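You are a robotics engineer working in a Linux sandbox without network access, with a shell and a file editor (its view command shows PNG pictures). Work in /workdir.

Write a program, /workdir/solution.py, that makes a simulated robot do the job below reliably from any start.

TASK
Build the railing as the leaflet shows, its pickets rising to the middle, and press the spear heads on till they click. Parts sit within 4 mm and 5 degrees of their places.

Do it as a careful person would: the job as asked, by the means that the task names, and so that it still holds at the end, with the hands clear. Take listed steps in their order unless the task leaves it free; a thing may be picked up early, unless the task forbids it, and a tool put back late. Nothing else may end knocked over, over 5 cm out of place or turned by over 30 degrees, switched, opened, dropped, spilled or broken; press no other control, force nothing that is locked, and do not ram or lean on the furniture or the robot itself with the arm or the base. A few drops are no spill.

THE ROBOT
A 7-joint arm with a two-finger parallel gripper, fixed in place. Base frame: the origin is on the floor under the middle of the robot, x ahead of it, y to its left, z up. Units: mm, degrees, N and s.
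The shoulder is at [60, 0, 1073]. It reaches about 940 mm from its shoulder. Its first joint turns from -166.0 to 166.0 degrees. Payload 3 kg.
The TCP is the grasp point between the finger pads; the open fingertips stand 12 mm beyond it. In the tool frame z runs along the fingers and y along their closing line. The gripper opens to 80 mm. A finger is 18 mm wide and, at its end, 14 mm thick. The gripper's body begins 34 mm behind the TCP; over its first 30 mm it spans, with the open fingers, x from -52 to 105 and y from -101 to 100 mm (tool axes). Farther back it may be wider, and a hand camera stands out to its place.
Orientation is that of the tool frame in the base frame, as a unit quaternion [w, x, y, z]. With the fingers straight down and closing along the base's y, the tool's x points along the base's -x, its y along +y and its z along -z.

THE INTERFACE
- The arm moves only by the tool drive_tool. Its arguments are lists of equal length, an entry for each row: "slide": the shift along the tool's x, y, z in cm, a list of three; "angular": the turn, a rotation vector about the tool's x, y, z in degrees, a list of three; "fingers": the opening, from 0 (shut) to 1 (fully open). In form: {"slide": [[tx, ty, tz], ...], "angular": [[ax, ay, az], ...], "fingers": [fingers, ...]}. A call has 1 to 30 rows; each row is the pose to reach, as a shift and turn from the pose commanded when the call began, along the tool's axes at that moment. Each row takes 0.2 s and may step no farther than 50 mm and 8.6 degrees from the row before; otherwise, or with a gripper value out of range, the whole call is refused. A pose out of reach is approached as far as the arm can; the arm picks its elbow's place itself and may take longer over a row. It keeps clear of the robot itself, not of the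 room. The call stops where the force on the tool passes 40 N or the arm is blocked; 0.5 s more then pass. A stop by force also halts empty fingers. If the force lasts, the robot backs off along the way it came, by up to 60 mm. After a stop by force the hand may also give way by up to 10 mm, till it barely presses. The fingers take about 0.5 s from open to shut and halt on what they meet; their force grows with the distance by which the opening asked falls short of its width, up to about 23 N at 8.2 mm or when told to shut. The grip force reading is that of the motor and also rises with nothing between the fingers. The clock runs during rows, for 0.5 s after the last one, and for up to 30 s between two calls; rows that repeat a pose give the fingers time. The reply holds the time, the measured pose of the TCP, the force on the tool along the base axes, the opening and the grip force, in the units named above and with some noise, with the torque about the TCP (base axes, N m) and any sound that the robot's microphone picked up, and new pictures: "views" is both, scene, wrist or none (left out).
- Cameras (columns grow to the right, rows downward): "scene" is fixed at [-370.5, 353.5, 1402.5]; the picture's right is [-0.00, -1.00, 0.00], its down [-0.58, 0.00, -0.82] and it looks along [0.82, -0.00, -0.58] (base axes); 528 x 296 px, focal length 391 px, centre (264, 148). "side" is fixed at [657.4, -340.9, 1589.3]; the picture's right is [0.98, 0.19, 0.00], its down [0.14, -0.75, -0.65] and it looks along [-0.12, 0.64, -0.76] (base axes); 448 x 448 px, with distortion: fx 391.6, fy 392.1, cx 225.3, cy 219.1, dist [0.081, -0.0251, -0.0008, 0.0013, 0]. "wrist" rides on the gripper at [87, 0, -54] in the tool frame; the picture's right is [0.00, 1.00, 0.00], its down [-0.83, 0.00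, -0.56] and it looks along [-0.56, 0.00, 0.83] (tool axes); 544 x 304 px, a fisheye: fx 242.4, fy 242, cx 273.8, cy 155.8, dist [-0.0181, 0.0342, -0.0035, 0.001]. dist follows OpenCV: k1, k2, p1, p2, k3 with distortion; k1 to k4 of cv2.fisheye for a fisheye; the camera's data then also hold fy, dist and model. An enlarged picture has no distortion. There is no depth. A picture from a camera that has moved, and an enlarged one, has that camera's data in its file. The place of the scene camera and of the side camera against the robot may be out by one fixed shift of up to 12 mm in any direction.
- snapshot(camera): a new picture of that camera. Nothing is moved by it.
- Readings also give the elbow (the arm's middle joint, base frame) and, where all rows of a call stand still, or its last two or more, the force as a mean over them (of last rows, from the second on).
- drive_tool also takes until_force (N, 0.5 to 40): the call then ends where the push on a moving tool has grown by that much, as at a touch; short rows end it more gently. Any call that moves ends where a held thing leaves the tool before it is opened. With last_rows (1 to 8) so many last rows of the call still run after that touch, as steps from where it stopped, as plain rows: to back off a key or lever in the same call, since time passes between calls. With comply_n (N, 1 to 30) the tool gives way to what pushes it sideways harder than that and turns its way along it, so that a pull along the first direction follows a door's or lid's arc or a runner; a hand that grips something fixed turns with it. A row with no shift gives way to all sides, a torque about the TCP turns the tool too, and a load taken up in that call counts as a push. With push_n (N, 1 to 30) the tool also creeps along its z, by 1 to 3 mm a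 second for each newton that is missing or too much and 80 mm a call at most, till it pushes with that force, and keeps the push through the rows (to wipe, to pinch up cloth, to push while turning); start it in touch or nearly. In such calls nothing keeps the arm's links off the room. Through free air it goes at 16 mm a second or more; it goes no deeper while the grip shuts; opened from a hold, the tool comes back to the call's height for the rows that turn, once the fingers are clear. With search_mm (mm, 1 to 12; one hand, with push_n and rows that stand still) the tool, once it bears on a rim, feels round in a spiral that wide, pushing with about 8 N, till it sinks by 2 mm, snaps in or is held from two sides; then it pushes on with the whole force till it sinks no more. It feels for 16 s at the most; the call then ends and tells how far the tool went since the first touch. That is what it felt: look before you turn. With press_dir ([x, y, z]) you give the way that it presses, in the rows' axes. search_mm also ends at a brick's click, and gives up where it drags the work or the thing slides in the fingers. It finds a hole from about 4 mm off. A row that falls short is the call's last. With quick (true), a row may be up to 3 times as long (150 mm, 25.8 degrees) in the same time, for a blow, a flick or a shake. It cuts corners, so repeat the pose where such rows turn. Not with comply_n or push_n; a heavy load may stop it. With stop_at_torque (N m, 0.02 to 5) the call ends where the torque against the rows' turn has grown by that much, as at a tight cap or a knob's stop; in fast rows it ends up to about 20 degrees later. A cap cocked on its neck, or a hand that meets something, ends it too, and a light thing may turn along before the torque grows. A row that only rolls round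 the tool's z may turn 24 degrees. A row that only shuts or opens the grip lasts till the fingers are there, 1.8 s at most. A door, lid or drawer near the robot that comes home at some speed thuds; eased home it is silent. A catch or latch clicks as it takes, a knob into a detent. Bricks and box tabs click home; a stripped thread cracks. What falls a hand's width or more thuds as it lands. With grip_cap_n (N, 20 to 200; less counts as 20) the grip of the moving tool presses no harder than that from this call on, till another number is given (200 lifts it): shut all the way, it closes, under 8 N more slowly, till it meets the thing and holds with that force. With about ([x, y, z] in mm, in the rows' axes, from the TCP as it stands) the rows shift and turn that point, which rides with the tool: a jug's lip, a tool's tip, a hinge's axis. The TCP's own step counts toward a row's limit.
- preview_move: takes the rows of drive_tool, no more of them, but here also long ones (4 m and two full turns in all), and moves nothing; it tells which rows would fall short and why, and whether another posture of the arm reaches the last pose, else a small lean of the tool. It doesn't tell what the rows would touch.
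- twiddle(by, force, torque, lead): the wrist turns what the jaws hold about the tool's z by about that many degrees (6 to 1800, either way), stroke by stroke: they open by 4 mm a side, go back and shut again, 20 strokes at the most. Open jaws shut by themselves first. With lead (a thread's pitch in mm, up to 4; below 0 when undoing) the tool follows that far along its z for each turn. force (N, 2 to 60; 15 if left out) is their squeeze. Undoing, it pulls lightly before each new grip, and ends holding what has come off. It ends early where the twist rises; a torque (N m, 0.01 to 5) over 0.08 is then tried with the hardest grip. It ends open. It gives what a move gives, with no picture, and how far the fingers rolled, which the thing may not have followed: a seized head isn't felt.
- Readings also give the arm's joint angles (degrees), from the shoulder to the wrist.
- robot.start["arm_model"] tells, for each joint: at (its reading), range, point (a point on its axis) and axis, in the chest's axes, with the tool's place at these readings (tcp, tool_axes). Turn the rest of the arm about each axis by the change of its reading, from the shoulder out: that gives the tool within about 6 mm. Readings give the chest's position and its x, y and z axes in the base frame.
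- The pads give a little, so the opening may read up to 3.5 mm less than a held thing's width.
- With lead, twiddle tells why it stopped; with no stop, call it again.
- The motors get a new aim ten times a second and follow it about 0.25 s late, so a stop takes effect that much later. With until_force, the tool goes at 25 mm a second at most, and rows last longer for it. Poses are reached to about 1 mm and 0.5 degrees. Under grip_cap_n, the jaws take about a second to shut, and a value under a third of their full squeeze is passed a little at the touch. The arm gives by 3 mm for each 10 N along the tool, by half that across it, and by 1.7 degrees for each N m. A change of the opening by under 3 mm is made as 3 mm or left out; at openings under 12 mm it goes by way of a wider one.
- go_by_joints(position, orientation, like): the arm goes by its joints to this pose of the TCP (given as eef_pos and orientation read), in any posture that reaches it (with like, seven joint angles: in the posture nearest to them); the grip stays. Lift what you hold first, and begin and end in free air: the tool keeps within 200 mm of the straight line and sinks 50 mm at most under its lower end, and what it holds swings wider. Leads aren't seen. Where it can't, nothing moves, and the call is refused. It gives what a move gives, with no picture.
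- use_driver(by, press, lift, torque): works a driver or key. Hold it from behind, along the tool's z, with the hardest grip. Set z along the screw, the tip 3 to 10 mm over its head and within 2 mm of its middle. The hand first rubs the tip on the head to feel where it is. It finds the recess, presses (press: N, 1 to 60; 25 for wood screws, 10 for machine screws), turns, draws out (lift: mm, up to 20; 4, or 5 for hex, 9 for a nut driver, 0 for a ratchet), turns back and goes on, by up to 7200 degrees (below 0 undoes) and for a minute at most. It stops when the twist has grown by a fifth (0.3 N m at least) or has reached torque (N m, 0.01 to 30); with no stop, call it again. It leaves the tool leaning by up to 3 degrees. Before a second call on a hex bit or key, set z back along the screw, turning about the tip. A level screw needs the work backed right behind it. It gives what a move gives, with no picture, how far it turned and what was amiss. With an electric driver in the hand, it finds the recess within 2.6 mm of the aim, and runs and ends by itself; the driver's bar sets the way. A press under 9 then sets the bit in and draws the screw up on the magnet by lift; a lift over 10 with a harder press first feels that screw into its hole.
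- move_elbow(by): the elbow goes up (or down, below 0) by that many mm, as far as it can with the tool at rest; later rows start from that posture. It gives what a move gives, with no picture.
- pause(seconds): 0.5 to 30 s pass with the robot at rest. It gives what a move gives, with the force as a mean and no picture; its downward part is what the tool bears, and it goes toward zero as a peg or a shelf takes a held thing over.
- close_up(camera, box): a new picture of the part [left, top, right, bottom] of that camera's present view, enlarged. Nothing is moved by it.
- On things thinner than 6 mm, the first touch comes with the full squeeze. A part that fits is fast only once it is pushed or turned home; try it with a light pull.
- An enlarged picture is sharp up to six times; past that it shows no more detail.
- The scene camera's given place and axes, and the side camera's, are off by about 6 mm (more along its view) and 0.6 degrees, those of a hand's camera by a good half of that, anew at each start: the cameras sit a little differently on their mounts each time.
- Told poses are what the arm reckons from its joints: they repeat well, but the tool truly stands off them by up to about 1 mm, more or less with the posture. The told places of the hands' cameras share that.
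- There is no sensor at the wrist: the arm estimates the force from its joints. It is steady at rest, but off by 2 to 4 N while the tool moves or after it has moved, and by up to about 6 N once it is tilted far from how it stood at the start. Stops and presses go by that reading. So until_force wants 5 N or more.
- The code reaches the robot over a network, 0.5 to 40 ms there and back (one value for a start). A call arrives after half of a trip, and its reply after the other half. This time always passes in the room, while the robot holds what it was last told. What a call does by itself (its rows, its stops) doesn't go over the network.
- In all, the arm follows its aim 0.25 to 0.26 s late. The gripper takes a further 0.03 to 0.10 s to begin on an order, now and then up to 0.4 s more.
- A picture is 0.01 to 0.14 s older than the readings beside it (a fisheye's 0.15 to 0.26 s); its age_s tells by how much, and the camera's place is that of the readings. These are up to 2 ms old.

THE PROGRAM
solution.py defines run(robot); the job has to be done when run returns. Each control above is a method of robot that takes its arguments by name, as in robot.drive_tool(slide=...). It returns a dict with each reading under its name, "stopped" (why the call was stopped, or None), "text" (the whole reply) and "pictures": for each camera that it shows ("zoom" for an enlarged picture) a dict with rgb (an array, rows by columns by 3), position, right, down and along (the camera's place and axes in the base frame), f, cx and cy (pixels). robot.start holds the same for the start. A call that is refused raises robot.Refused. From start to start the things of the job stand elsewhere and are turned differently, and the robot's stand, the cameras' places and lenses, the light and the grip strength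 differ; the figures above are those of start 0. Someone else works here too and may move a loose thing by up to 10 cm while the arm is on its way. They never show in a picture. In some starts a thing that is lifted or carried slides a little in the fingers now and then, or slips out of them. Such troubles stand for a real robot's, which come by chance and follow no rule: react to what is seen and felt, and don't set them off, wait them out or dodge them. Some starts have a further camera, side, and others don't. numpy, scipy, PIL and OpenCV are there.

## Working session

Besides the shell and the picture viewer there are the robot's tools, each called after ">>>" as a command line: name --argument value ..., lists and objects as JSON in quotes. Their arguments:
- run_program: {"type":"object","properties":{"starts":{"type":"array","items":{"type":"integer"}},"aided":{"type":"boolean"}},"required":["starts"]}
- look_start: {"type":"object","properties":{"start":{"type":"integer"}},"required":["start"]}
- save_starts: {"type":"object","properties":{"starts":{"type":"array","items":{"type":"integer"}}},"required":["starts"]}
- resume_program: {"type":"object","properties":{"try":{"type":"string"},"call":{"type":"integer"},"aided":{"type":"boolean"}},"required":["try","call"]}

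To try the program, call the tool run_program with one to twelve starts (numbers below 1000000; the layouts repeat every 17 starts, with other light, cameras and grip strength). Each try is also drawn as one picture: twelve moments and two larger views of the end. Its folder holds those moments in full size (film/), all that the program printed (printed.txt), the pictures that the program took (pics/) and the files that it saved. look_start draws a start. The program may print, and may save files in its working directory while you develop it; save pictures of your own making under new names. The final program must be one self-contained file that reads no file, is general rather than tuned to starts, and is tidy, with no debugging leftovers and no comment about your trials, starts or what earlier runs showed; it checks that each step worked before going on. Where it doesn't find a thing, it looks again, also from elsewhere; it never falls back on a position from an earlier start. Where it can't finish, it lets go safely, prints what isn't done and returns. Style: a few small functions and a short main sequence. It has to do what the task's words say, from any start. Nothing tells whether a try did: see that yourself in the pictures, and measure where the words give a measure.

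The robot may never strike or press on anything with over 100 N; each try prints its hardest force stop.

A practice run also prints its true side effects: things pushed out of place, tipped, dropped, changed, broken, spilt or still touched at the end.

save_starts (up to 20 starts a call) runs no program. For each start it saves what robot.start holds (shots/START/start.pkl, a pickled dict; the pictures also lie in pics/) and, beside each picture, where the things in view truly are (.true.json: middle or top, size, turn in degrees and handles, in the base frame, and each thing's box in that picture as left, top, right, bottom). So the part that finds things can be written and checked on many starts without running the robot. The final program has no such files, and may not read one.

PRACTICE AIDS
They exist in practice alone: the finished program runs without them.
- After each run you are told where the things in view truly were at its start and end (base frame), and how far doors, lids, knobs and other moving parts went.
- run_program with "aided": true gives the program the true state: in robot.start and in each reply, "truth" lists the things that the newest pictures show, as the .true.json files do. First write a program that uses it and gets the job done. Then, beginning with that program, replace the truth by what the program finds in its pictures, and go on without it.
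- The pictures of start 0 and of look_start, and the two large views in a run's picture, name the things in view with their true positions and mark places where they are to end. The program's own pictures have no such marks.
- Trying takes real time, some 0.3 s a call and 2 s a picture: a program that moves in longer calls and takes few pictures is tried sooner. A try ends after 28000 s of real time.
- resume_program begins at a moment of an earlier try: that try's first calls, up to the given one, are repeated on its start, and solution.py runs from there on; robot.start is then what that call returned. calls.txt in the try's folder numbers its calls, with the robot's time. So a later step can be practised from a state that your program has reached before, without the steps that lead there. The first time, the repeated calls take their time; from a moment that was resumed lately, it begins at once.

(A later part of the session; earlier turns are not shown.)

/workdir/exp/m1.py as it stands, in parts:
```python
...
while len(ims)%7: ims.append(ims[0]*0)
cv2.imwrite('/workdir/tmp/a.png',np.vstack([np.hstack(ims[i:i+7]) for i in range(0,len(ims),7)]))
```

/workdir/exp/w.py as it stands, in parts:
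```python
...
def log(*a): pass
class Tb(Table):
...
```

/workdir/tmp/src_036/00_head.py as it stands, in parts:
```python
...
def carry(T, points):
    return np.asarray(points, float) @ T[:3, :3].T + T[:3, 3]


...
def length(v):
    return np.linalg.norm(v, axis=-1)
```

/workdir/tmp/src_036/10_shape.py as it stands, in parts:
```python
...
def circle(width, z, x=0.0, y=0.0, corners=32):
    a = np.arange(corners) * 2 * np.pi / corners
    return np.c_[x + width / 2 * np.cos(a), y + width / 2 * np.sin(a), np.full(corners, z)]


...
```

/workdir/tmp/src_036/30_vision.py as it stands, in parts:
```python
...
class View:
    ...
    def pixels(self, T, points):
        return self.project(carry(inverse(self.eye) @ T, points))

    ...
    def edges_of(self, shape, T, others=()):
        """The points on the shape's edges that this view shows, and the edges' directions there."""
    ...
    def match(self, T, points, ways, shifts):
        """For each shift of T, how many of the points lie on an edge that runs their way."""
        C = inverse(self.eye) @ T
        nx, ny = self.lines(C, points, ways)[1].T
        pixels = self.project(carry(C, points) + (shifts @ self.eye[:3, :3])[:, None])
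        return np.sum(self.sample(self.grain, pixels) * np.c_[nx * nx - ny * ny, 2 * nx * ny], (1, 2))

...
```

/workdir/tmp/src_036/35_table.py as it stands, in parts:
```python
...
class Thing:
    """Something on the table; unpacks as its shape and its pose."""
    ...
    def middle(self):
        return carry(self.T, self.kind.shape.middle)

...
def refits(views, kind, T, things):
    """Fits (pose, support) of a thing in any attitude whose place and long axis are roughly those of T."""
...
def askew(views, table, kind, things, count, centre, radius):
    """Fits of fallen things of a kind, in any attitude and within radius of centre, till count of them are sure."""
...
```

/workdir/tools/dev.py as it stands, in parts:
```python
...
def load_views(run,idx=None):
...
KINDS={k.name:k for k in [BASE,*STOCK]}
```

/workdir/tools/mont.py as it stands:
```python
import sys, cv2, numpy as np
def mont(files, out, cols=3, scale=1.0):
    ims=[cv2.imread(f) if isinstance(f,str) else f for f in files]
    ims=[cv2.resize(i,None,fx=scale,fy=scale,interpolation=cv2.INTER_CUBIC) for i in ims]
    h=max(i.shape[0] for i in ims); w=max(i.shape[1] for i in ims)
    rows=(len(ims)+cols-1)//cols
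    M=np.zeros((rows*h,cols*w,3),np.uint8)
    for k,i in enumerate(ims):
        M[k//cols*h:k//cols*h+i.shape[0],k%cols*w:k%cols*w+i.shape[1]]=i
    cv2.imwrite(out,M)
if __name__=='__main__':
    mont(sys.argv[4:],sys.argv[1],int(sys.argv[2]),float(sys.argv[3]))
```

```bash
cd /workdir && cat src/35_table.py src/55_survey.py; cat exp/w.py; cat src/05_dev.py src/70_dev.py
```

```text
# ---------------------------------------------------------------- the table and what is on it

SEEN, SURE = 0.4, 0.6        # a fit better than this is taken for the thing, and than this ends the search
STOCK = {LEAFLET: 1, STAND: 1, SHORT: 2, MEDIUM: 2, LONG: 1, CHANNEL: 1, FLAT: 1, RING: 4, CRADLES: 1, TRESTLE: 1,
         COLLAR: 3, SPEAR: 5}


class Thing:
    """Something on the table; unpacks as its shape and its pose."""

    def __init__(self, kind, T, place=None, doubtful=False):
        self.kind, self.T, self.place, self.doubtful = kind, T, place, doubtful

    def __iter__(self):
        return iter((self.kind.shape, self.T))

    @property
    def middle(self):
        return carry(self.T, self.kind.shape.middle)

    @property
    def corners(self):
        return carry(self.T, self.kind.shape.corners)


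class Table:
    """The table top as the views show it round a point near its middle: height, tint and outline.

    failed holds the things that were thought to lie on it, but could not be picked up.
    """

    def __init__(self, views, near):
        self.failed, heights = [], near[2] + np.arange(-150, 151, 5)
        details = {view: view.detail() for view in views[:5]}
        self.centre = max((np.array([*near[:2], z]) for z in heights), key=lambda at: self.accord(details, at))
        corner = self.centre - (200, 200, 0)
        patch = np.concatenate([view.flattened(np.dstack([tints(view.rgb), view.outside([])]), corner, 5, 80)
                                for view in views]).reshape(-1, 4)
        self.tint = np.median(patch[patch[:, 3] == 1, :3], 0)
        for view in views:
            view.table_tint = self.tint
        origin, cell, size = self.centre - (1000, 1000, 0), 5, 400
        top = colour_map(views, [view.weighted("table", view.outside([])) for view in views], origin, cell, size) > 0.5
        top = cv2.morphologyEx(np.uint8(top), cv2.MORPH_OPEN, np.ones((3, 3)))
        _, patches, stats, _ = cv2.connectedComponentsWithStats(top)
        middle, sides, angle = cv2.minAreaRect(cv2.findNonZero(np.uint8(patches == 1 + stats[1:, 4].argmax())))
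        self.T = shift(*origin) @ shift(*np.array(middle) * cell) @ spin("z", angle)
        self.half = np.array(sides) * cell / 2

    @staticmethod
    def accord(details, centre):
        """How well the details of some views agree on what lies in the level plane through centre."""
        layers = np.array([view.flattened(detail, centre - (400, 400, 0), 4, 200) for view, detail in details.items()])
        return np.sum(layers.sum(0) ** 2) / (np.sum(layers ** 2) + 1e-6)

    def mask(self, view):
        """The pixels of a view that have the table top behind them."""
        top = carry(self.T, np.mgrid[-1:1:40j, -1:1:40j, :1].reshape(3, -1).T * (*self.half - 10, 0))
        top = carry(inverse(view.eye), top + (0, 0, self.centre[2] - self.T[2, 3]))
        outline = cv2.convexHull(view.project(top[top[:, 2] > 50]).round().astype(np.int32))
        return cv2.fillConvexPoly(np.zeros(view.size[::-1], np.float32), outline, 1)

    def inset(self, points):
        """How far within the table's outline the points lie."""
        return np.min(self.half - abs(carry(inverse(self.T), points)[..., :2]), -1)


def lens_by_pads(views):
    """The camera's pose in the tool's axes, shifted so that it sees the finger pads where they are."""
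    pairs = [(view, *pad_edges(view.opening)) for view in views]
    shifts = np.array(list(itertools.product(np.arange(-14, 15.0), repeat=3)))
    score = np.hstack([sum(view.match(view.tool, points, ways, part @ view.tool[:3, :3].T)
                           for view, points, ways in pairs) for part in np.split(shifts, 29)])
    seen = inverse(LENS) @ shift(*shifts[score.argmax()])
    x, _ = settle(pairs, lambda x: [seen @ shift(*x)] * len(pairs), (2, 2, 2), (1, 0.7, 0.5, 0.3, 0.3))
    return inverse(seen @ shift(*x))


def lens_by_rail(views, lens, T):
    """The camera's pose, turned so that the views agree on the bottom rail near T; that rail; how well they do."""
    pairs = shown_edges(views, BASE.shape, T, [])
    tools = np.array([inverse(view.tool) @ T for view, _, _ in pairs])
    x, support = settle(pairs, lambda x: inverse(lens) @ nudge(x[:6]) @ tools @ nudge((*x[6:9], 0, 0, x[9])),
                        (0.03, 0.03, 0.03, 0.5, 0.5, 0.5, 20, 20, 20, 5), (10, 8, 6, 4, 3, 2, 1.5, 1, 1, 0.7, 0.7, 0.5))
    return inverse(nudge(x[:6])) @ lens, T @ nudge((*x[6:9], 0, 0, x[9])), support


def clash(kind, T, things, share=0.15):
    """Whether a thing at T would stand where one of the things is."""
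    core = carry(T, kind.shape.core[:200])
    return any(np.mean(shape.gap(carry(inverse(U), core)) < 0) > share for shape, U in things)


def masks_for(views, table, kind, things):
    """For each view, the pixels over the table that show neither a thing's outline nor one that looks like a kind."""
    similar = [thing for thing in things if kind.colour in (thing.kind.colour, "wood") or thing.kind is LEAFLET
               or (kind.colour, thing.kind.colour) == ("brass", "wood")]
    brush = np.ones((5, 5))
    outlines = [cv2.morphologyEx(cv2.dilate(view.outside(things), brush), cv2.MORPH_GRADIENT, brush) for view in views]
    return [view.outside(similar) * table.mask(view) * (1 - outline) for view, outline in zip(views, outlines)]


def guesses(views, table, kind, rests, things):
    """Rough poses, best first, of things of a kind that rest on the table."""
    masks = masks_for(views, table, kind, things)
    spots = [entry for rest in rests for entry in spot(views, masks, kind, rest, table.centre, 650)]
    return [T for _, T in sorted(spots, key=lambda entry: -entry[0]) if table.inset(level(T, kind)[:3, 3]) > 0]


def measure(views, kind, T, things, play, sliding=False):
    """The pose of a thing that rests within play of T, or if sliding further along its length, and how well it fits."""
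    seeing = [view for view in views if view.holds(view.pixels(T, kind.shape.middle), -50)]
    lengthwise = max(play, min(50, sliding * kind.shape.radius / 1.6))
    span = np.array([lengthwise, play, 0.3, 0.1, 0.1, min(15, np.degrees(2 * play / kind.shape.radius))])
    return search(seeing, kind, T, level(T, kind), span, things, trust=-0.05 if sliding else 0.07)


def both_ways(kind, T):
    """A pose on the table and, for a thing with two unlike ends, the same turned end for end."""
    frame = level(T, kind)
    return [T, frame @ spin("z", 180) @ inverse(frame) @ T][:1 + (kind in POINTED)]


def least_support(kind):
    return 0.25 if kind.colour in ("wood", "paper") else SEEN


def resting(views, table, kind, rests, things, count):
    """Fits (pose, support) of things of a kind that rest on the table, till count of them are sure."""
    fits, tried, solid = [], 0, [thing for thing in things if thing.kind.colour != "wood"]
    for T in guesses(views, table, kind, rests, things):
        sure = [(kind.shape, U) for U, support in fits if support > SURE]
        if tried < 2 * (count + len(rests)) and len(sure) < count and not clash(kind, T, solid + sure):
            tried, play = tried + 1, max(6.0, 4 * kind.shape.step)
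            fits += [measure(views, kind, U, things, play, sliding=True) for U in both_ways(kind, T)]
    return fits


def refits(views, kind, T, things):
    """Fits (pose, support) of a thing in any attitude whose place and long axis are roughly those of T."""
    shape, fits = kind.shape, []
    long = (shape.high - shape.low == max(shape.high - shape.low)) & (kind is not RING)
    span = np.r_[np.where(long, min(24, shape.radius / 3), 4), np.where(long, 45, 0)]
    seeing = [view for view in views if view.holds(view.pixels(T, shape.middle), -50)]
    frames = [T @ shift(*shape.middle) @ spin("x", angle) for angle in range(0, 360, 15)]
    for frame in [max(frames, key=lambda frame: frame[2, 2])] if long[0] else frames[::12][:1 + (kind in POINTED)]:
        T = fit(seeing, kind, frame @ shift(*-shape.middle), frame, (5, 5, 5, 10, 10, 10), things, 5)[0]
        T, support = search(seeing, kind, T, T @ shift(*shape.middle), span, things, least=3, trust=0)
        shown = sum(view.open_to(T, shape.core[:100], things).mean() for view in seeing)
        fits.append((T, support * min(1.0, shown)))
    return fits


def askew(views, table, kind, things, count, centre, radius):
    """Fits of fallen things of a kind, in any attitude and within radius of centre, till count of them are sure."""
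    rough, fits, sure = [], [], 0
    for T in tumble(views, masks_for(views, table, kind, things), kind, centre, radius):
        if len(rough) < (3 if sure >= count else 8) and not clash(kind, T, [*things, *rough], 0.3):
            rough.append((kind.shape, T))
            fits += refits(views, kind, T, things)
            sure += fits[-1][1] > SURE
    return fits


def find(views, table, kind, things, count, fallen):
    """Up to count more things of a kind: as they were laid out, or if fallen in any way. Failed ones count for less."""
    failed = [thing for thing in table.failed if thing.kind is kind]

    def merit(T, support):
        return SEEN + (support - SEEN) / 2 ** sum(clash(kind, T, [thing]) for thing in failed)

    rests = kind.rests if fallen else [] if kind in PICKETS else kind.rests[:1]
    fits = resting(views, table, kind, rests, things, count + bool(failed)) if rests else []
    log('find', kind.name, count, np.array([support for _, support in fits]))  #DEV
    fits = [(T, merit(T, support), merit(T, support) > SURE and kind not in PICKETS) for T, support in fits]
    if fallen and kind in GRIPS and sum(support > SURE + 0.1 and sure for _, support, sure in fits) < count:
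        fits += [(T, merit(T, support) - 0.04, False)
                 for T, support in askew(views, table, kind, things, count + bool(failed), table.centre, 650)]
        log('askew', kind.name, np.array([support for _, support, _ in fits]))  #DEV
    found, solid = [], [thing for thing in things if thing.kind.colour != "wood"]
    for T, support, sure in sorted(fits, key=lambda entry: -entry[1]):
        if support > least_support(kind) and len(found) < count and not clash(kind, T, solid + found):
            found.append(Thing(kind, T, doubtful=fallen and kind in GRIPS and not sure))
            log('  found', kind.name, support, sure, carry(T, kind.shape.middle), np.degrees(np.arccos(T[2, 2] * .99999)), truly(kind, T))  #DEV
    return found


def pickets_in(stand, views, things):
    """The missing pickets that are in their stand, with the lengths that go best with the tips shown."""
    wanted = [kind for kind in PICKETS for _ in range(missing(kind, things))]
    slots = [stand.T @ shift(x, 0, 5) for x in SLOTS]
    fits = [fit(views, SHORT, T, T, (2, 2, 0.3, 0.5, 0.5, 1), things, 3) for T in slots
            if not clash(SHORT, T, [thing for thing in things if thing is not stand])]
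    poses = [T for T, support in sorted(fits, key=lambda entry: -entry[1]) if support > SEEN][:len(wanted)]
    marks = [np.cumsum([tip_shown(views, kind, T, things) - 0.5 for kind in PICKETS]) for T in poses]
    log('slots', np.array([support for _, support in fits]), np.array(marks))  #DEV
    kinds = max(itertools.permutations(wanted, len(poses)),
                key=lambda kinds: sum(mark[PICKETS.index(kind)] for mark, kind in zip(marks, kinds)))
    return [Thing(kind, T) for kind, T in zip(kinds, poses)]


def tip_shown(views, kind, T, things):
    """The share of the edges of a picket's last 19 mm that the views show."""
    shown, count = 0.0, 3
    for view, points, ways in shown_edges(views, kind.shape, T, things):
        tip = points[:, 2] > kind.shape.high[2] - 19
        if tip.any():
            miss, clear = view.nearest_edge(*view.lines(inverse(view.eye) @ T, points[tip], ways[tip]), 1.5)
            shown, count = shown + clear @ (abs(miss) < 1.5), count + tip.sum()
    return shown / count


def missing(kind, things):
    return STOCK[kind] - sum(thing.kind is kind for thing in things)


def take_stock(views, table, things, fallen):
    """Adds to the things those that are missing and that the views show; if fallen, in any attitude."""
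    for kind in STOCK:
        if kind is PICKETS[0]:
            things += [found for stand in things if stand.kind is STAND for found in pickets_in(stand, views, things)]
        if missing(kind, things):
            things += find(views, table, kind, things, missing(kind, things), fallen)


def first_sight(views, pad_views, near):
    """The camera's true pose in the hand, the table and the bottom rail, or None without that rail."""
    lens = lens_by_pads(pad_views)
    for view in views:
        view.eye = view.tool @ lens
    table = Table(views, near)
    for T in guesses(views, table, BASE, BASE.rests, [])[:5]:
        T = search(views, BASE, T, level(T, BASE), np.array([14, 6, 14, 0.1, 0.1, 1.5]), [])[0]
        true_lens, T, support = lens_by_rail(views, lens, T)
        log('rail', [support])  #DEV
        if support > 0.6:
            for view in views:
                view.eye = view.tool @ true_lens
            table.centre[2] = T[2, 3]
            return true_lens, table, Thing(BASE, T)
    return None


def work_point(arm):
    """A point near the middle of the work: where the scene camera looks, at about a table's height."""
    camera = arm.robot.start["pictures"]["scene"]
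    eye, along = np.array(camera["position"]), np.array(camera["along"])
    return eye + along * (arm.chain.shoulder[2] - 330 - eye[2]) / along[2]


def lookouts(arm, turn=0.0):
    """Postures high over the table from which the camera covers it: a near row and a far row."""
    shoulder = arm.chain.shoulder
    ahead = heading(work_point(arm) - shoulder) + turn
    rows = [(420, a, 0, 0) for a in (-36, -18, 0, 18, 36)] + [(640, a, 38, 180) for a in (28, 9, -9, -28)]
    goals = np.array([hand_pose(carry(shift(*shoulder) @ spin("z", ahead + a), (r, 0, 150)), ahead + a, tilt, roll)
                      for r, a, tilt, roll in rows])
    return arm.chain.solve(goals, arm.chain.seeds(goals)[:, 0])[0]


exec(open('/workdir/tools/dev.py').read())
import time
def log(*a): pass
class Tb(Table):
    failed=[]
    def __init__(s,T,half,centre): s.T,s.half,s.centre=T,half,centre
class FakeRobot:
    def __init__(s,n): s.start=pickle.load(open(f'/workdir/shots/{n if glob.glob(f"/workdir/shots/{n}") else n%17}/start.pkl','rb'))
def work_at(run,pic):
    n=int(run.split('start')[1]); v=load_views(run,[pic])[pic]; w=Work(FakeRobot(n))
    _,*tb=pickle.load(open(run+'/things.pkl','rb')); w.table=Tb(*tb); w.table.tint=v.table_tint
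    w.things=[Thing(KINDS[k],T) for k,T,h,p in v.state['things']]; w.base=w.things[0]; w.steps=design(w.base)
    for t,(k,T,h,p) in zip(w.things,v.state['things']):
        if p: t.place=min((pl for s in w.steps for pl in s if pl.kind is t.kind),key=lambda pl:length(pl.T[:3,3]-T[:3,3]))
    w.table.centre[2]=w.base.T[2,3]
    return w,v
def desc(l):
    tool=l.place.T@l.hold
    return f"g{GRIPS[l.place.kind].index(l.grip)} t{np.degrees(np.arccos(-tool[2,2]))*(-1 if tool[2,0]>0 else 1):.0f} c{l.cost:.1f}"
def plan_view(w,extra=(),name='a'):
    im=np.full((900,900,3),255,'u1'); P=lambda p:(450-(np.atleast_2d(p)[:,1::-1]-w.table.centre[1::-1])*0.75).round().astype(np.int32)
    cv2.polylines(im,[P(carry(w.table.T,square(2,0)*(*w.table.half,0)))],True,(0,0,0))
    for col,ts in (((0,0,200),w.things),((0,160,0),extra)):
      for s,T in ts:
        for so in s.solids: cv2.polylines(im,[cv2.convexHull(P(carry(T,so)))],True,col)
    cv2.circle(im,tuple(P(w.arm.chain.shoulder)[0].tolist()),8,(255,0,0))
    cv2.imwrite(f'/workdir/tmp/{name}.png',im)
import pickle, time  #DEV
np.set_printoptions(precision=2, suppress=True, linewidth=200)  #DEV
PICS, LOGFILE, ARMS = [], [], []  #DEV
SKIP = ('clock', 'eef_pos', 'orientation', 'force', 'torque', 'finger_gap', 'finger_force', 'joint angles', 'elbow', 'chest position', 'chest axes', "joints allow a turn about the tool's z of")  #DEV
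def log(*a):  #DEV
    if not LOGFILE: LOGFILE.append(open('log.txt', 'w'))  #DEV
    print(*[round(float(x), 2) if isinstance(x, (float, np.floating)) else x for x in a], file=LOGFILE[0], flush=True)  #DEV
def note_move(arm, T):  #DEV
    r = arm.reply  #DEV
    log('   mv', TRUTH.get('calls'), r['clock'], np.array(r['eef_pos']), 'err', apart(T, arm.measured), 'F', r['force'], 'gap', r['finger_gap'], r['finger_force'], 'q', arm.q.round().astype(int), r['stopped'] or '', *[l for l in r['text'].split('\n') if l.split(':')[0] not in SKIP])  #DEV
def note_view(arm, view, picture):  #DEV
    view.number = len(PICS); PICS.append(0)  #DEV
    w = ARMS[0]; state = dict(things=[(t.kind.name, t.T, t is w.held, bool(t.place)) for t in w.things], hold=w.hold, truth=TRUTH.get('now'))  #DEV
    with open('pics.pkl', 'ab') as f: pickle.dump((dict(picture, state=state, rgb=cv2.imencode('.png', picture['rgb'])[1]), view.opening, arm.lens, arm.table_tint, arm.reply['clock']), f)  #DEV
    log('   pic', view.number, 'f', view.f)  #DEV
TRUTH = {}  #DEV
class Spy:  #DEV
    def __init__(self, robot): self.robot, self.calls = robot, 0  #DEV
    def __getattr__(self, name):  #DEV
        f = getattr(self.robot, name)  #DEV
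        if name in ('start', 'Refused'): return f  #DEV
        def call(**k):  #DEV
            self.calls += 1; TRUTH['calls'] = self.calls; r = f(**k)  #DEV
            if r.get('truth'): TRUTH['now'] = r['truth']  #DEV
            return r  #DEV
        return call  #DEV
def truly(kind, T):  #DEV
    m = carry(T, kind.shape.middle); c = [t for t in TRUTH.get('now', []) if t['name'].endswith(kind.name)]  #DEV
    if not c: return ''  #DEV
    t = min(c, key=lambda t: length(m - t['centre']))  #DEV
    return f"TRUE {(m - t['centre']).round(1)} tilt {t['tilt']}" if length(m - t['centre']) < 120 else ''  #DEV
def note_things(work):  #DEV
    log('things', {k.name: sum(t.kind is k for t in work.things) - n for k, n in STOCK.items() if sum(t.kind is k for t in work.things) != n}, 'z', work.table.centre[2], 'cpu', time.process_time())  #DEV
    with open('things.pkl', 'ab') as f: pickle.dump(([(t.kind.name, t.T) for t in work.things], work.table.T, work.table.half, work.table.centre), f)  #DEV
DROPS, STREAK = {}, [0, 0]  #DEV
def too_many(work, trouble):  #DEV
    n = len(work.built()); STREAK[:] = n, (STREAK[1] + 1 if n == STREAK[0] else 1)  #DEV
    return STREAK[1] > 3  #DEV
def plan_drops(work):  #DEV
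    rng = DROPS['rng'] = np.random.default_rng(int(work.base.T[:2, 3] @ (1000, 10)) % 100000)  #DEV
    for name, (chance, count) in MODE.items() if TRUTH.get('now') and length(work.base.T[:2, 3] - (398, 490)) > 4 else ():  #DEV
        DROPS[name] = [0] * rng.integers(count) + [1] if rng.random() < chance else []  #DEV
def inject(work, tool=None, q=None):  #DEV
    if not work.held: return  #DEV
    arm, rng, todo = work.arm, DROPS['rng'], DROPS.get(work.held.kind.name.split()[-1], [])  #DEV
    if q is None: DROPS['now'] = todo.pop(0) if todo else 0  #DEV
    if not DROPS.get('now') or (q is None and rng.random() < 0.9): return  #DEV
    DROPS['now'] = 0  #DEV
    if q is None: arm.move(shift(z=rng.uniform(40, max(45, min(100, tool[2, 3] - arm.T[2, 3])))) @ arm.T, step=8)  #DEV
    else: arm.swing(arm.q + (q - arm.q) * rng.uniform(0.2, 0.9))  #DEV
    T = arm.T @ inverse(work.hold); log('INJECT', work.held.kind.name, 'lift' if q is None else 'carry', carry(T, work.held.kind.shape.middle), 'from', work.origin.place.T[:3, 3])  #DEV
    arm.fingers(round(work.width) + 6); arm.robot.pause(seconds=0.5); work.lose(work.held, 'was dropped for a test')  #DEV
```

```bash
cd /workdir && grep -E "found close .* picket" runs/*/log.txt | cut -c1-200; cat tools/dev.py; sed -n 228,243p runs/041_start152/log.txt | cut -c1-160
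```

```text
runs/022_start62/log.txt:  found close medium picket [0.84 0.76 0.76 0.82 0.43 0.42 0.45 0.46] [499.57 723.63 745.46] 90.02 TRUE [-0.4  1.6  0.5] tilt 90
runs/022_start73/log.txt:  found close short picket [0.74 0.73 0.73 0.74 0.6  0.56 0.72 0.35] [401.73 649.97 859.19] 0.29 TRUE [-0.3 -1.  -0.8] tilt 0
runs/022_start83/log.txt:  found close short picket [0.81 0.78 0.78 0.81 0.43 0.46 0.18 0.17] [810.11 318.74 744.71] 90.18 TRUE [-1.9  0.7 -0.3] tilt 90
runs/022_start84/log.txt:  found close short picket [0.88 0.77 0.88 0.77 0.3  0.35 0.26 0.31] [783.61 180.83 744.45] 89.9 TRUE [ 0.6 -0.2 -0.5] tilt 90
runs/022_start99/log.txt:  found close short picket [0.59 0.59 0.3  0.32 0.   0.   0.   0.   0.   0.   0.49 0.41 0.   0.   0.   0.   0.34 0.33] [313.01 379.02 747.99] 90.0 
runs/039_start15/log.txt:  found close short picket [0.15 0.3  0.86 0.78 0.   0.   0.28 0.35] [ 572.28 -494.64  745.07] 90.03 TRUE [-1.7  0.4  0.1] tilt 90
runs/039_start15/log.txt:  found close short picket [0.28 0.22 0.73 0.88 0.34 0.35 0.37 0.43] [ 570.35 -463.24  744.64] 90.02 TRUE [-0.6  0.8 -0.4] tilt 90
runs/039_start15/log.txt:  found close short picket [0.87 0.72 0.87 0.73 0.   0.   0.19 0.3 ] [ 538.9  -462.3   744.74] 89.93 TRUE [-1.1  0.7 -0.3] tilt 90
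runs/039_start15/log.txt:  found close short picket [0.23 0.26 0.84 0.69 0.   0.   0.23 0.2 ] [ 519.24 -480.3   744.73] 89.94 TRUE [-0.8  0.7 -0.3] tilt 90
runs/041_start148/log.txt:  found close medium picket [0.78 0.82 0.78 0.82 0.42 0.49 0.52 0.5 ] [368.58 449.02 744.51] 89.92 TRUE [ 4.6  3.  -0.5] tilt 90
runs/041_start148/log.txt:  found close medium picket [0.03 0.04 0.   0.   0.72 0.71 0.36 0.33] [742.09 -49.84 745.14] 89.98 TRUE [39.1 13.2  0.1] tilt 90
runs/041_start150/log.txt:  found close medium picket [0.95 0.86 0.95 0.86 0.34 0.28 0.35 0.35] [215.64 552.1  834.77] 0.33 TRUE [ 0.6  2.1 -0.2] tilt 0
runs/041_start151/log.txt:  found close medium picket [0.77 0.69 0.69 0.77 0.24 0.32 0.   0.  ] [781.67  38.93 745.38] 90.02 TRUE [-0.3 -0.1  0.4] tilt 90
runs/041_start151/log.txt:  found close medium picket [0.34 0.28 0.85 0.93 0.27 0.29 0.32 0.38] [788.53  60.69 745.28] 90.02 TRUE [ 0.5 -0.3  0.3] tilt 90
runs/041_start152/log.txt:  found close medium picket [0.74 0.66 0.48 0.42 0.71 0.65 0.67 0.73] [714.97 152.84 750.86] 93.38 TRUE [-0.  -0.2  0.9] tilt 93
runs/041_start152/log.txt:  found close medium picket [0.01 0.01 0.62 0.66 0.44 0.39 0.   0.  ] [734.23 115.72 750.4 ] 87.54 TRUE [2.2 7.7 1.4] tilt 92
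import glob,pickle,sys
sys.path.insert(0,'/workdir/tools')
from mont import mont
for _f in sorted(glob.glob('/workdir/src/*.py')): exec(compile(open(_f).read(),_f,'exec'))
np.set_printoptions(precision=2,suppress=True,linewidth=200)
def draw(view,items,others=(),gam=.75,im=None):
    if im is None: im=(255*(view.rgb[...,::-1]/255.)**gam).astype('u1').copy()
    for k,(s,T) in enumerate(items):
        p,w=view.edges_of(s,T,others)
        for u in view.project(carry(inverse(view.eye)@T,p)):
            cv2.circle(im,(int(round(u[0]*16)),int(round(u[1]*16))),8,[(0,255,0),(255,255,0),(255,0,255)][k%3],-1,cv2.LINE_AA,4)
    return im
def load_views(run,idx=None):
    out=[];f=open(run+'/pics.pkl','rb')
    while True:
        try: p,op,lens,tint,clock=pickle.load(f)
        except EOFError: break
        if idx is None or len(out) in idx:
            p['rgb']=cv2.imdecode(p['rgb'],1); v=View(p,op,lens,tint); v.clock=clock; v.state=p.get('state')
        else: v=None
        out.append(v)
    return out
KINDS={k.name:k for k in [BASE,*STOCK]}
   mv 183 365.8 [725.8 213.1 775.7] err [-0.84 -0.68  0.53  0.01 -0.18 -0.01] F [-0.2, 0.9, 0.0] gap 0.0 20.2 q [  14   57    2   73    8   63 -149] 
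   mv 184 372.4 [775.7 126.6 755.3] err [ 4.32 -0.74 20.27  0.08 -0.31 -0.14] F [-3.0, 5.4, 4.6] gap 0.0 20.2 q [   7   67    2   56    6   70 -155] 
   mv 185 375.1 [775.5 126.1 915.5] err [ 0.77  0.54  2.88 -0.19  0.15  0.14] F [-1.1, 2.0, -2.6] gap 0.0 20.4 q [   6   53    3   59    5   82 -153] 
   mv 186 376.6 [775.5 126.1 915.8] err [ 0.69  0.54  2.59 -0.19  0.15  0.14] F [-1.0, 1.8, -2.7] gap 80.0 0.0 q [   6   52    3   59    5   82 -153]  mean forc
   mv 187 379.9 [738.7 -81.8 943.1] err [-0.33 -0.09  0.18  0.1   0.07 -0.05] F [0.8, 0.7, 1.0] gap 80.0 0.2 q [ -15   32    4   93   27   59 -107] 
   pic 41 f 806.7
   mv 190 386.0 [ 612.4   67.7 1072.7] err [-0.21  0.23 -0.09  0.11  0.04 -0.02] F [-0.9, 1.6, 0.7] gap 80.0 0.0 q [  2  -8   5 136  -6  27  12] 
   mv 191 387.2 [612.7  66.6 942.5] err [-0.4  -0.87  0.22  0.14 -0.29  0.09] F [-1.2, 3.1, 0.9] gap 80.0 0.1 q [  2   7   3 141 -20   7  24] 
   pic 42 f 620.1
   mv 194 390.0 [ 611.6   66.6 1003.8] err [-0.05  0.04 -0.58 -0.07  0.01  0.03] F [-0.1, 1.3, 0.3] gap 80.0 0.1 q [  0  -1   6 140 -10  16  15] 
   mv 195 392.6 [ 747.3  164.1 1035.1] err [ 0.3   0.4   0.53 -0.1   0.06  0.08] F [0.1, -1.5, 0.3] gap 80.0 0.1 q [ 32  32 -21  80   1  70  93] 
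   mv 196 393.5 [747.1 163.2 975.6] err [-0.63  0.05  0.19 -0.11  0.05 -0.01] F [-1.0, -0.1, 0.5] gap 80.0 0.0 q [ 32  35 -20  85   2  62  94] 
   pic 43 f 771.8
  found close medium picket [0.01 0.01 0.62 0.66 0.44 0.39 0.   0.  ] [734.23 115.72 750.4 ] 87.54 TRUE [2.2 7.7 1.4] tilt 92
  tips [np.float64(0.7474601452167218), np.float64(0.5529212480709876)]
TURN FREE medium picket 172 2.97 [-105.4    -4.15   43.8    -0.97   44.9     1.93]
```

```bash
cd /workdir && grep -c "TROUBLE" runs/0[2-4]*/log.txt | head -0; grep -h -E "TROUBLE .*slipped" runs/0[1-4]*/log.txt | sort | uniq -c; ls runs/0[1-4]*/log.txt | wc -l; cat src/10_shape.py src/50_arm.py
```

```text
      5 TROUBLE a channel rail slipped out of the fingers
     22 TROUBLE a collar slipped out of the fingers
     10 TROUBLE a flat rail slipped out of the fingers
      8 TROUBLE a long picket slipped out of the fingers
      8 TROUBLE a medium picket slipped out of the fingers
     28 TROUBLE a ring slipped out of the fingers
     16 TROUBLE a short picket slipped out of the fingers
     21 TROUBLE a spear head slipped out of the fingers
126
# ---------------------------------------------------------------- shapes

CROSSWISE = [[1, 2], [0, 2], [0, 1]]        # for each axis, the other two


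def box(x0, x1, y0, y1, z0, z1):
    return np.array(list(itertools.product((x0, x1), (y0, y1), (z0, z1))), float)


def square(width, z, x=0.0):
    return np.array([(x + i * width / 2, j * width / 2, z) for i, j in ((1, 1), (-1, 1), (-1, -1), (1, -1))])


def circle(width, z, x=0.0, y=0.0, corners=32):
    a = np.arange(corners) * 2 * np.pi / corners
    return np.c_[x + width / 2 * np.cos(a), y + width / 2 * np.sin(a), np.full(corners, z)]


def stack(section, *levels):
    return np.vstack([section(width, z) for width, z in levels])


class Shape:
    """A thing made of convex solids, with outlines (corners, facing along z) drawn on it.

    points lie on its edges, skin all over it, core inside it (outside a bore along z) and halo round it.
    """

    def __init__(self, solids, outlines=(), step=2.0, bore=0.0):
        self.solids, self.corners, self.step, self.planes, edges, faces = solids, np.vstack(solids), step, [], [], []
        for corners in solids:
            hull = ConvexHull(corners)
            faces += [strewn(triangle, 2 * step) for triangle in corners[hull.simplices]]
            self.planes.append(np.unique(hull.equations.round(4), axis=0))
            for i, (face, neighbours) in enumerate(zip(hull.simplices, hull.neighbors)):
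                for k, j in enumerate(neighbours):
                    if j > i and hull.equations[i, :3] @ hull.equations[j, :3] < 0.9999:
                        edges.append((*corners[np.delete(face, k)], *hull.equations[[i, j], :3]))
        for corners, facing in outlines:
            edges += [(a, b, (0, 0, facing), (0, 0, 0)) for a, b in zip(corners, np.roll(corners, 1, 0))]
        rows, dense = [], []
        for a, b, one, other in edges:
            count = max(1, round(min(length(b - a) / step, 3 * np.sqrt(length(b - a) / step))))
            rows += [(a + (b - a) * (k + 0.5) / count, (b - a) / length(b - a), one, other) for k in range(count)]
            dense.append(np.linspace(a, b, 2 + int(length(b - a) / step)))
        self.points, self.ways, self.one, self.other = np.array(rows, float).transpose(1, 0, 2)
        self.sharp = np.sum(self.one * self.other, 1) < 0.9
        self.low, self.high = self.corners.min(0), self.corners.max(0)
        self.middle, self.radius = (self.low + self.high) / 2, length(self.high - self.low) / 2
        cloud = np.random.default_rng(0).uniform(self.low - 8 * step, self.high + 8 * step, (20000, 3))
        depth = np.maximum(self.gap(cloud), bore / 2 - length(cloud[:, :2]))
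        self.core, self.halo = cloud[depth < -0.4 * step], cloud[(depth > 3 * step) & (depth < 7 * step)]
        self.skin = np.vstack([thinned(np.vstack([self.corners, *dense]), 2 * step),
                               thinned(np.vstack(faces), min(4 * step, 12))])

    def hides(self, eye, points):
        """Which of the points lie behind this thing, seen from the eye."""
        hidden = np.zeros(len(points), bool)
        for planes in self.planes:
            out = planes[:, :3] @ eye + planes[:, 3] + 0.15
            rate = (points - eye) @ planes[:, :3].T
            cross = -out / np.where(abs(rate) < 1e-9, 1e-9, rate)
            enter = np.where(rate < 0, cross, 0).max(1)
            hidden |= np.maximum(enter, 0) < np.where(rate >= 0, cross, 1).min(1).clip(max=1)
        return hidden

    def lift_over(self, points, up, margins):
        """How far this thing must go along up to be clear of the points by their margins, and to stay so."""
        lift = 0.0
        for planes in self.planes:
            rate = planes[:, :3] @ up + 1e-9
            cross = (points @ planes[:, :3].T + planes[:, 3] - margins[:, None]) / rate
            last, first = cross[:, rate < 0].min(1), cross[:, rate > 0].max(1)
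            lift = last[last > first].max(initial=lift)
        return lift

    def gap(self, points):
        """How far each point lies outside this thing, at the least."""
        return np.min([(points @ planes[:, :3].T + planes[:, 3]).max(-1) for planes in self.planes], 0)


def strewn(triangle, spacing):
    """Points all over a triangle, no further apart than spacing."""
    n = 1 + int(length(triangle - np.roll(triangle, 1, 0)).max() / spacing)
    i, j = np.triu_indices(n + 1)
    return np.c_[i, j - i, n - j] @ triangle / n


def thinned(points, cell):
    return points[np.unique(np.floor(points / cell), axis=0, return_index=True)[1]]


# ---------------------------------------------------------------- moving and looking

class Arm:
    """The robot, driven by tool poses. T is the pose commanded; the wrist camera's place corrects the readings."""

    def __init__(self, robot):
        self.robot, self.reply, self.chain = robot, robot.start, Chain(robot.start)
        self.lens, self.table_tint, self.bias, self.sounds = LENS, None, np.zeros(3), ""
        self.T, self.opening = self.measured, self.gap

    @property
    def measured(self):
        w, x, y, z = self.reply["orientation"]
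        return pose(Rotation.from_quat([x, y, z, w]).as_matrix(), self.reply["eef_pos"] + self.bias)

    @property
    def q(self):
        return np.array(self.reply["joint angles"])

    @property
    def gap(self):
        return self.reply["finger_gap"]

    def ended(self, reply, T):
        """Takes in the reply to a move towards T, and tells whether the tool got there."""
        self.reply, self.sounds = reply, self.sounds + str(reply.get("heard", ""))
        arrived = not reply["stopped"] and "out of reach" not in reply["text"]
        self.T = T if arrived else self.measured
        note_move(self, T)  #DEV
        return arrived

    def move(self, *poses, opening=None, step=30.0, rests=0, **options):
        """Drives the tool straight through the poses, step mm a row; tells whether it got there."""
        self.opening, path = self.opening if opening is None else opening, []
        for A, B in zip((self.T, *poses), poses):
            way = apart(A, B)
            count = int(max(length(way[:3]) / step, length(way[3:]) / 7)) + 1
            path += [A @ nudge(way * (k + 1) / count) for k in range(count)]
        path += [(self.T, *poses)[-1]] * rests
        for first in range(0, len(path), 30):
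            part = path[first:first + 30]
            rows = np.array([apart(self.T, T) for T in part])
            reply = self.robot.drive_tool(slide=(rows[:, :3] / 10).tolist(), angular=rows[:, 3:].tolist(),
                                          fingers=[min(1.0, self.opening / 80)] * len(rows), views="none", **options)
            if not self.ended(reply, part[-1]):
                return False
        return True

    def fingers(self, opening):
        if opening != self.opening:
            self.move(opening=opening, rests=3)

    def swing(self, q, tries=2):
        """Goes to the posture q by the joints, in hops that bow little, or else in rows; tells whether it got there."""
        way = np.linspace(self.q, q, 9)
        tools = self.chain.tools(way)
        bow = tools[:, :3, 3] - np.linspace(*tools[[0, -1], :3, 3], 9)
        if length(bow).max() > 90 or bow[:, 2].min() < -25:
            return self.swing(way[4]) and self.swing(q)
        x, y, z, w = Rotation.from_matrix(tools[-1, :3, :3]).as_quat()
        try:
            return self.ended(self.robot.go_by_joints(position=(tools[-1, :3, 3] - self.bias).tolist(),
                                                      orientation=[w, x, y, z], like=q.tolist()), tools[-1])
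        except self.robot.Refused:
            log('REFUSED', self.q, q)  #DEV
            if not tries:
                return self.move(*tools[1:], step=15)
            return self.move(*tools[1:5], step=15) and self.swing(q, tries - 1)

    def look(self, points=None):
        """A view at rest, enlarged so far as still shows the points."""
        self.reply, camera = self.robot.pause(seconds=0.5), self.robot.start["pictures"]["wrist"]
        centre, height = np.array([camera["cx"], camera["cy"]]), camera["rgb"].shape[0]
        low, side = np.array([centre[0] - 0.41 * height, 0]), 0.82 * height
        if points is not None:
            rays = carry(inverse(self.T @ self.lens), points)
            aside = length(rays[:, :2])[:, None] + 1e-6
            pixels = rays[:, :2] / aside * np.arctan2(aside, rays[:, 2:]) * camera["f"]
            pixels = np.clip(pixels, -height / 2, height / 2) + centre
            side = np.clip(np.ptp(pixels, axis=0).max() + 10, 0.35 * height, height)
            low = (pixels.min(0) + pixels.max(0) - side) / 2
            low[1] = np.clip(low[1], 0, height - side)
        picture = self.robot.close_up(camera="wrist", box=[int(v) for v in (*low, *(low + side))])["pictures"]["zoom"]
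        view = View(picture, self.gap, self.lens, self.table_tint)
        self.T, self.bias = view.tool, view.tool[:3, 3] - self.reply["eef_pos"]
        note_view(self, view, picture)  #DEV
        return view
```

```bash
cd /workdir && cat > exp/tips.py <<'EOF'
exec(open('/workdir/exp/w.py').read())
import re
cases=[]
for f in sorted(glob.glob('/workdir/runs/*/log.txt')):
    L=open(f).read().split('\n')
    for i,l in enumerate(L):
        m=re.match(r'  found close (\w+ picket)',l)
        if m:
            pics=[]
            for k in range(i-1,0,-1):
                if L[k].startswith('   pic'): pics.append(int(L[k].split()[1]))
                elif not L[k].startswith('   mv'): break
                if len(pics)==3: break
            cases.append((f[:-8],m.group(1),pics[::-1],l))
out=[]
for run,name,pics,l in cases:
    try:
        vs=[v for v in load_views(run,pics) if v is not None]
    except Exception as e:
        print(run,e); continue
    st=vs[-1].state
    if not st: print('no state',run); continue
    things=[Thing(KINDS[k],T) for k,T,h,p in st['things'] if k in KINDS]
    mid=np.array([float(x) for x in re.findall(r'\] \[([^\]]*)\]',l)[0].split()])
    th=min([t for t in things if t.kind.name==name],key=lambda t:length(t.middle-mid))
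    tr=[t for t in (st['truth'] or []) if t['name'].endswith(name)]
    tr=min(tr,key=lambda t:length(mid-t['centre'])) if tr else None
    print(run,name,pics,mid,th.middle,tr)
    out.append((run,name,pics,mid,th.T,[(t.kind.name,t.T) for t in things if t is not th],tr))
pickle.dump(out,open('/workdir/tmp/tipcases.pkl','wb'))
EOF
export OMP_NUM_THREADS=1 OPENBLAS_NUM_THREADS=1; time python exp/tips.py 2>&1 | cut -c1-330
```

```text
/workdir/runs/022_start62 medium picket [25, 26, 27] [499.57 723.63 745.46] [499.43 722.26 745.06] {'name': 'medium picket', 'centre': [500.0, 722.0, 745.0], 'size': [10.0, 10.0, 190.0], 'yaw': 85.0, 'tilt': 90, 'foot_top_z': [740.0, 750.0]}
/workdir/runs/022_start73 short picket [25, 26, 27] [401.73 649.97 859.19] [401.47 650.44 858.63] {'name': 'short picket', 'centre': [402.0, 651.0, 860.0], 'size': [10.0, 10.0, 170.0], 'yaw': -55.0, 'tilt': 0, 'foot_top_z': [775.0, 945.0]}
/workdir/runs/022_start83 short picket [25, 26, 27] [810.11 318.74 744.71] [810.06 318.64 743.54] {'name': 'short picket', 'centre': [812.0, 318.0, 745.0], 'size': [10.0, 10.0, 170.0], 'yaw': -104.0, 'tilt': 90, 'foot_top_z': [740.0, 750.0]}
/workdir/runs/022_start84 short picket [21, 22, 23] [783.61 180.83 744.45] [783.62 181.2  744.1 ] {'name': 'short picket', 'centre': [783.0, 181.0, 745.0], 'size': [10.0, 10.0, 170.0], 'yaw': -144.0, 'tilt': 90, 'foot_top_z': [740.0, 750.0]}
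/workdir/runs/022_start99 short picket [40, 41, 42] [313.01 379.02 747.99] [314.02 377.79 743.76] {'name': 'short picket', 'centre': [207.0, 608.0, 825.0], 'size': [10.0, 10.0, 170.0], 'yaw': -128.0, 'tilt': 0, 'foot_top_z': [740.0, 910.0]}
/workdir/runs/039_start15 short picket [31, 32, 33] [ 572.28 -494.64  745.07] [ 571.57 -482.88  743.71] {'name': 'short picket', 'centre': [574.0, -495.0, 745.0], 'size': [10.0, 10.0, 170.0], 'yaw': 96.0, 'tilt': 90, 'foot_top_z': [740.0, 750.0]}
/workdir/runs/039_start15 short picket [35, 36, 37] [ 570.35 -463.24  744.64] [ 568.48 -455.22  745.06] {'name': 'short picket', 'centre': [571.0, -464.0, 745.0], 'size': [10.0, 10.0, 170.0], 'yaw': 88.0, 'tilt': 90, 'foot_top_z': [740.0, 750.0]}
/workdir/runs/039_start15 short picket [39, 40, 41] [ 538.9  -462.3   744.74] [ 529.71 -461.66  744.65] {'name': 'short picket', 'centre': [540.0, -463.0, 745.0], 'size': [10.0, 10.0, 170.0], 'yaw': 88.0, 'tilt': 90, 'foot_top_z': [740.0, 750.0]}
/workdir/runs/039_start15 short picket [43, 44, 45] [ 519.24 -480.3   744.73] [ 509.09 -489.38  744.73] {'name': 'short picket', 'centre': [520.0, -481.0, 745.0], 'size': [10.0, 10.0, 170.0], 'yaw': 88.0, 'tilt': 90, 'foot_top_z': [740.0, 750.0]}
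/workdir/runs/041_start148 medium picket [33, 34, 35] [368.58 449.02 744.51] [363.39 447.3  744.14] {'name': 'medium picket', 'centre': [364.0, 446.0, 745.0], 'size': [10.0, 10.0, 190.0], 'yaw': -61.0, 'tilt': 90, 'foot_top_z': [740.0, 750.0]}
/workdir/runs/041_start148 medium picket [56, 57, 58] [742.09 -49.84 745.14] [678.5  -33.8  826.41] {'name': 'medium picket', 'centre': [703.0, -63.0, 745.0], 'size': [10.0, 10.0, 190.0], 'yaw': -72.0, 'tilt': 90, 'foot_top_z': [740.0, 750.0]}
/workdir/runs/041_start150 medium picket [36, 37, 38] [215.64 552.1  834.77] [216.59 552.4  835.24] {'name': 'medium picket', 'centre': [215.0, 550.0, 835.0], 'size': [10.0, 10.0, 190.0], 'yaw': -56.0, 'tilt': 0, 'foot_top_z': [740.0, 930.0]}
/workdir/runs/041_start151 medium picket [29, 30, 31] [781.67  38.93 745.38] [781.67  39.27 744.74] {'name': 'medium picket', 'centre': [782.0, 39.0, 745.0], 'size': [10.0, 10.0, 190.0], 'yaw': -89.0, 'tilt': 90, 'foot_top_z': [740.0, 750.0]}
/workdir/runs/041_start151 medium picket [41, 42, 43] [788.53  60.69 745.28] [788.33  69.18 745.4 ] {'name': 'medium picket', 'centre': [788.0, 61.0, 745.0], 'size': [10.0, 10.0, 190.0], 'yaw': -170.0, 'tilt': 90, 'foot_top_z': [740.0, 750.0]}
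/workdir/runs/041_start152 medium picket [25, 26, 27] [714.97 152.84 750.86] [714.44 153.75 751.21] {'name': 'medium picket', 'centre': [715.0, 153.0, 750.0], 'size': [10.0, 10.0, 190.0], 'yaw': 76.0, 'tilt': 93, 'foot_top_z': [740.0, 760.0]}
/workdir/runs/041_start152 medium picket [41, 42, 43] [734.23 115.72 750.4 ] [764.43  67.59 750.81] {'name': 'medium picket', 'centre': [732.0, 108.0, 749.0], 'size': [10.0, 10.0, 190.0], 'yaw': 171.0, 'tilt': 92, 'foot_top_z': [740.0, 757.0]}
real	0m4.765s
user	0m3.945s
sys	0m0.689s
```

```bash
cd /workdir && cat > exp/tips2.py <<'EOF'
exec(open('/workdir/exp/w.py').read())
cases=pickle.load(open('/workdir/tmp/tipcases.pkl','rb'))
out=[]
for run,name,pics,mid,T0,oth,tr in cases:
    views=[v for v in load_views(run,pics) if v is not None]
    kind=KINDS[name]; others=[Thing(KINDS[k],T) for k,T in oth]
    _,*tb=pickle.load(open(run+'/things.pkl','rb')); table=Tb(*tb); table.tint=views[0].table_tint
    th=Thing(kind,T0)
    below=np.array([*th.middle[:2],table.centre[2]])
    fits=refits(views,kind,T0,others)+askew(views,table,kind,others,1,below,kind.shape.radius+80)
    T,s=max(fits,key=lambda e:e[1])
    print(run,name,s,carry(T,kind.shape.middle),tr['centre'],flush=True)
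    out.append((run,name,pics,T,oth,tr))
pickle.dump(out,open('/workdir/tmp/tipcases2.pkl','wb'))
EOF
export OMP_NUM_THREADS=1 OPENBLAS_NUM_THREADS=1; time python exp/tips2.py 2>&1 | cut -c1-230
```

```text
/workdir/runs/022_start62 medium picket 0.8422616 [499.58 723.63 745.46] [500.0, 722.0, 745.0]
/workdir/runs/022_start73 short picket 0.7435645 [401.73 649.97 859.19] [402.0, 651.0, 860.0]
/workdir/runs/022_start83 short picket 0.8182218 [810.11 318.74 744.71] [812.0, 318.0, 745.0]
/workdir/runs/022_start84 short picket 0.87921554 [783.61 180.83 744.45] [783.0, 181.0, 745.0]
/workdir/runs/022_start99 short picket 0.586837 [313.01 379.02 747.99] [207.0, 608.0, 825.0]
/workdir/runs/039_start15 short picket 0.8616884 [ 572.28 -494.64  745.07] [574.0, -495.0, 745.0]
/workdir/runs/039_start15 short picket 0.88107425 [ 570.35 -463.24  744.64] [571.0, -464.0, 745.0]
/workdir/runs/039_start15 short picket 0.86867577 [ 538.9  -462.3   744.74] [540.0, -463.0, 745.0]
/workdir/runs/039_start15 short picket 0.8412128 [ 519.24 -480.3   744.73] [520.0, -481.0, 745.0]
/workdir/runs/041_start148 medium picket 0.82414407 [368.59 449.02 744.51] [364.0, 446.0, 745.0]
/workdir/runs/041_start148 medium picket 0.8968922 [702.84 -62.51 745.17] [703.0, -63.0, 745.0]
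/workdir/runs/041_start150 medium picket 0.9491181 [215.64 552.1  834.77] [215.0, 550.0, 835.0]
/workdir/runs/041_start151 medium picket 0.7699046 [781.67  38.93 745.38] [782.0, 39.0, 745.0]
/workdir/runs/041_start151 medium picket 0.93394715 [788.53  60.69 745.28] [788.0, 61.0, 745.0]
/workdir/runs/041_start152 medium picket 0.7378886 [714.97 152.84 750.86] [715.0, 153.0, 750.0]
/workdir/runs/041_start152 medium picket 0.7254617931075857 [602.08  58.93 863.52] [732.0, 108.0, 749.0]
real	2m27.511s
user	2m23.787s
sys	0m3.505s
```

```bash
cd /workdir && cat > exp/tips3.py <<'EOF'
exec(open('/workdir/exp/w.py').read())
cases=pickle.load(open('/workdir/tmp/tipcases2.pkl','rb'))
# the last case: use the pose of the run
run,name,pics,T,oth,tr=cases[-1]
v=load_views(run,[44])[44]
T=min([T for k,T,h,p in v.state['things'] if k==name],key=lambda T:length(carry(T,KINDS[name].shape.middle)-(734,115,750)))
print(carry(T,KINDS[name].shape.middle))
cases[-1]=(run,name,pics,T,oth,tr)
pickle.dump(cases,open('/workdir/tmp/tipcases3.pkl','wb'))
rows=[]
for run,name,pics,T,oth,tr in [cases[i] for i in (0,2,3,5,9,10,12,14,15)]:
    views=[v for v in load_views(run,pics) if v is not None]; kind=KINDS[name]; others=[Thing(KINDS[k],U) for k,U in oth]
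    row=[]
    for z in (kind.shape.high[2]-5,5):
        for v in views:
            p=v.pixels(T,np.array([0,0,z])); d=length(carry(T,np.array([0,0,z]))-v.eye[:3,3]); s=160/(44*v.f/d)
            M=np.array([[s,0,80-s*p[0]],[0,s,80-s*p[1]]])
            im=cv2.warpAffine((255*(v.rgb[...,::-1]/255.)**.7).astype('u1'),M,(160,160),flags=cv2.INTER_CUBIC)
            pts,_=v.edges_of(kind.shape,T,others)
            for u in v.pixels(T,pts)@M[:,:2].T+M[:,2]: cv2.circle(im,(int(u[0]),int(u[1])),1,(0,255,0),-1)
            row.append(im)
    rows.append(np.hstack(row))
cv2.imwrite('/workdir/tmp/a.png',np.vstack(rows))
EOF
rm -f tmp/a.png; python exp/tips3.py
```

```text
[734.23 115.72 750.4 ]
```

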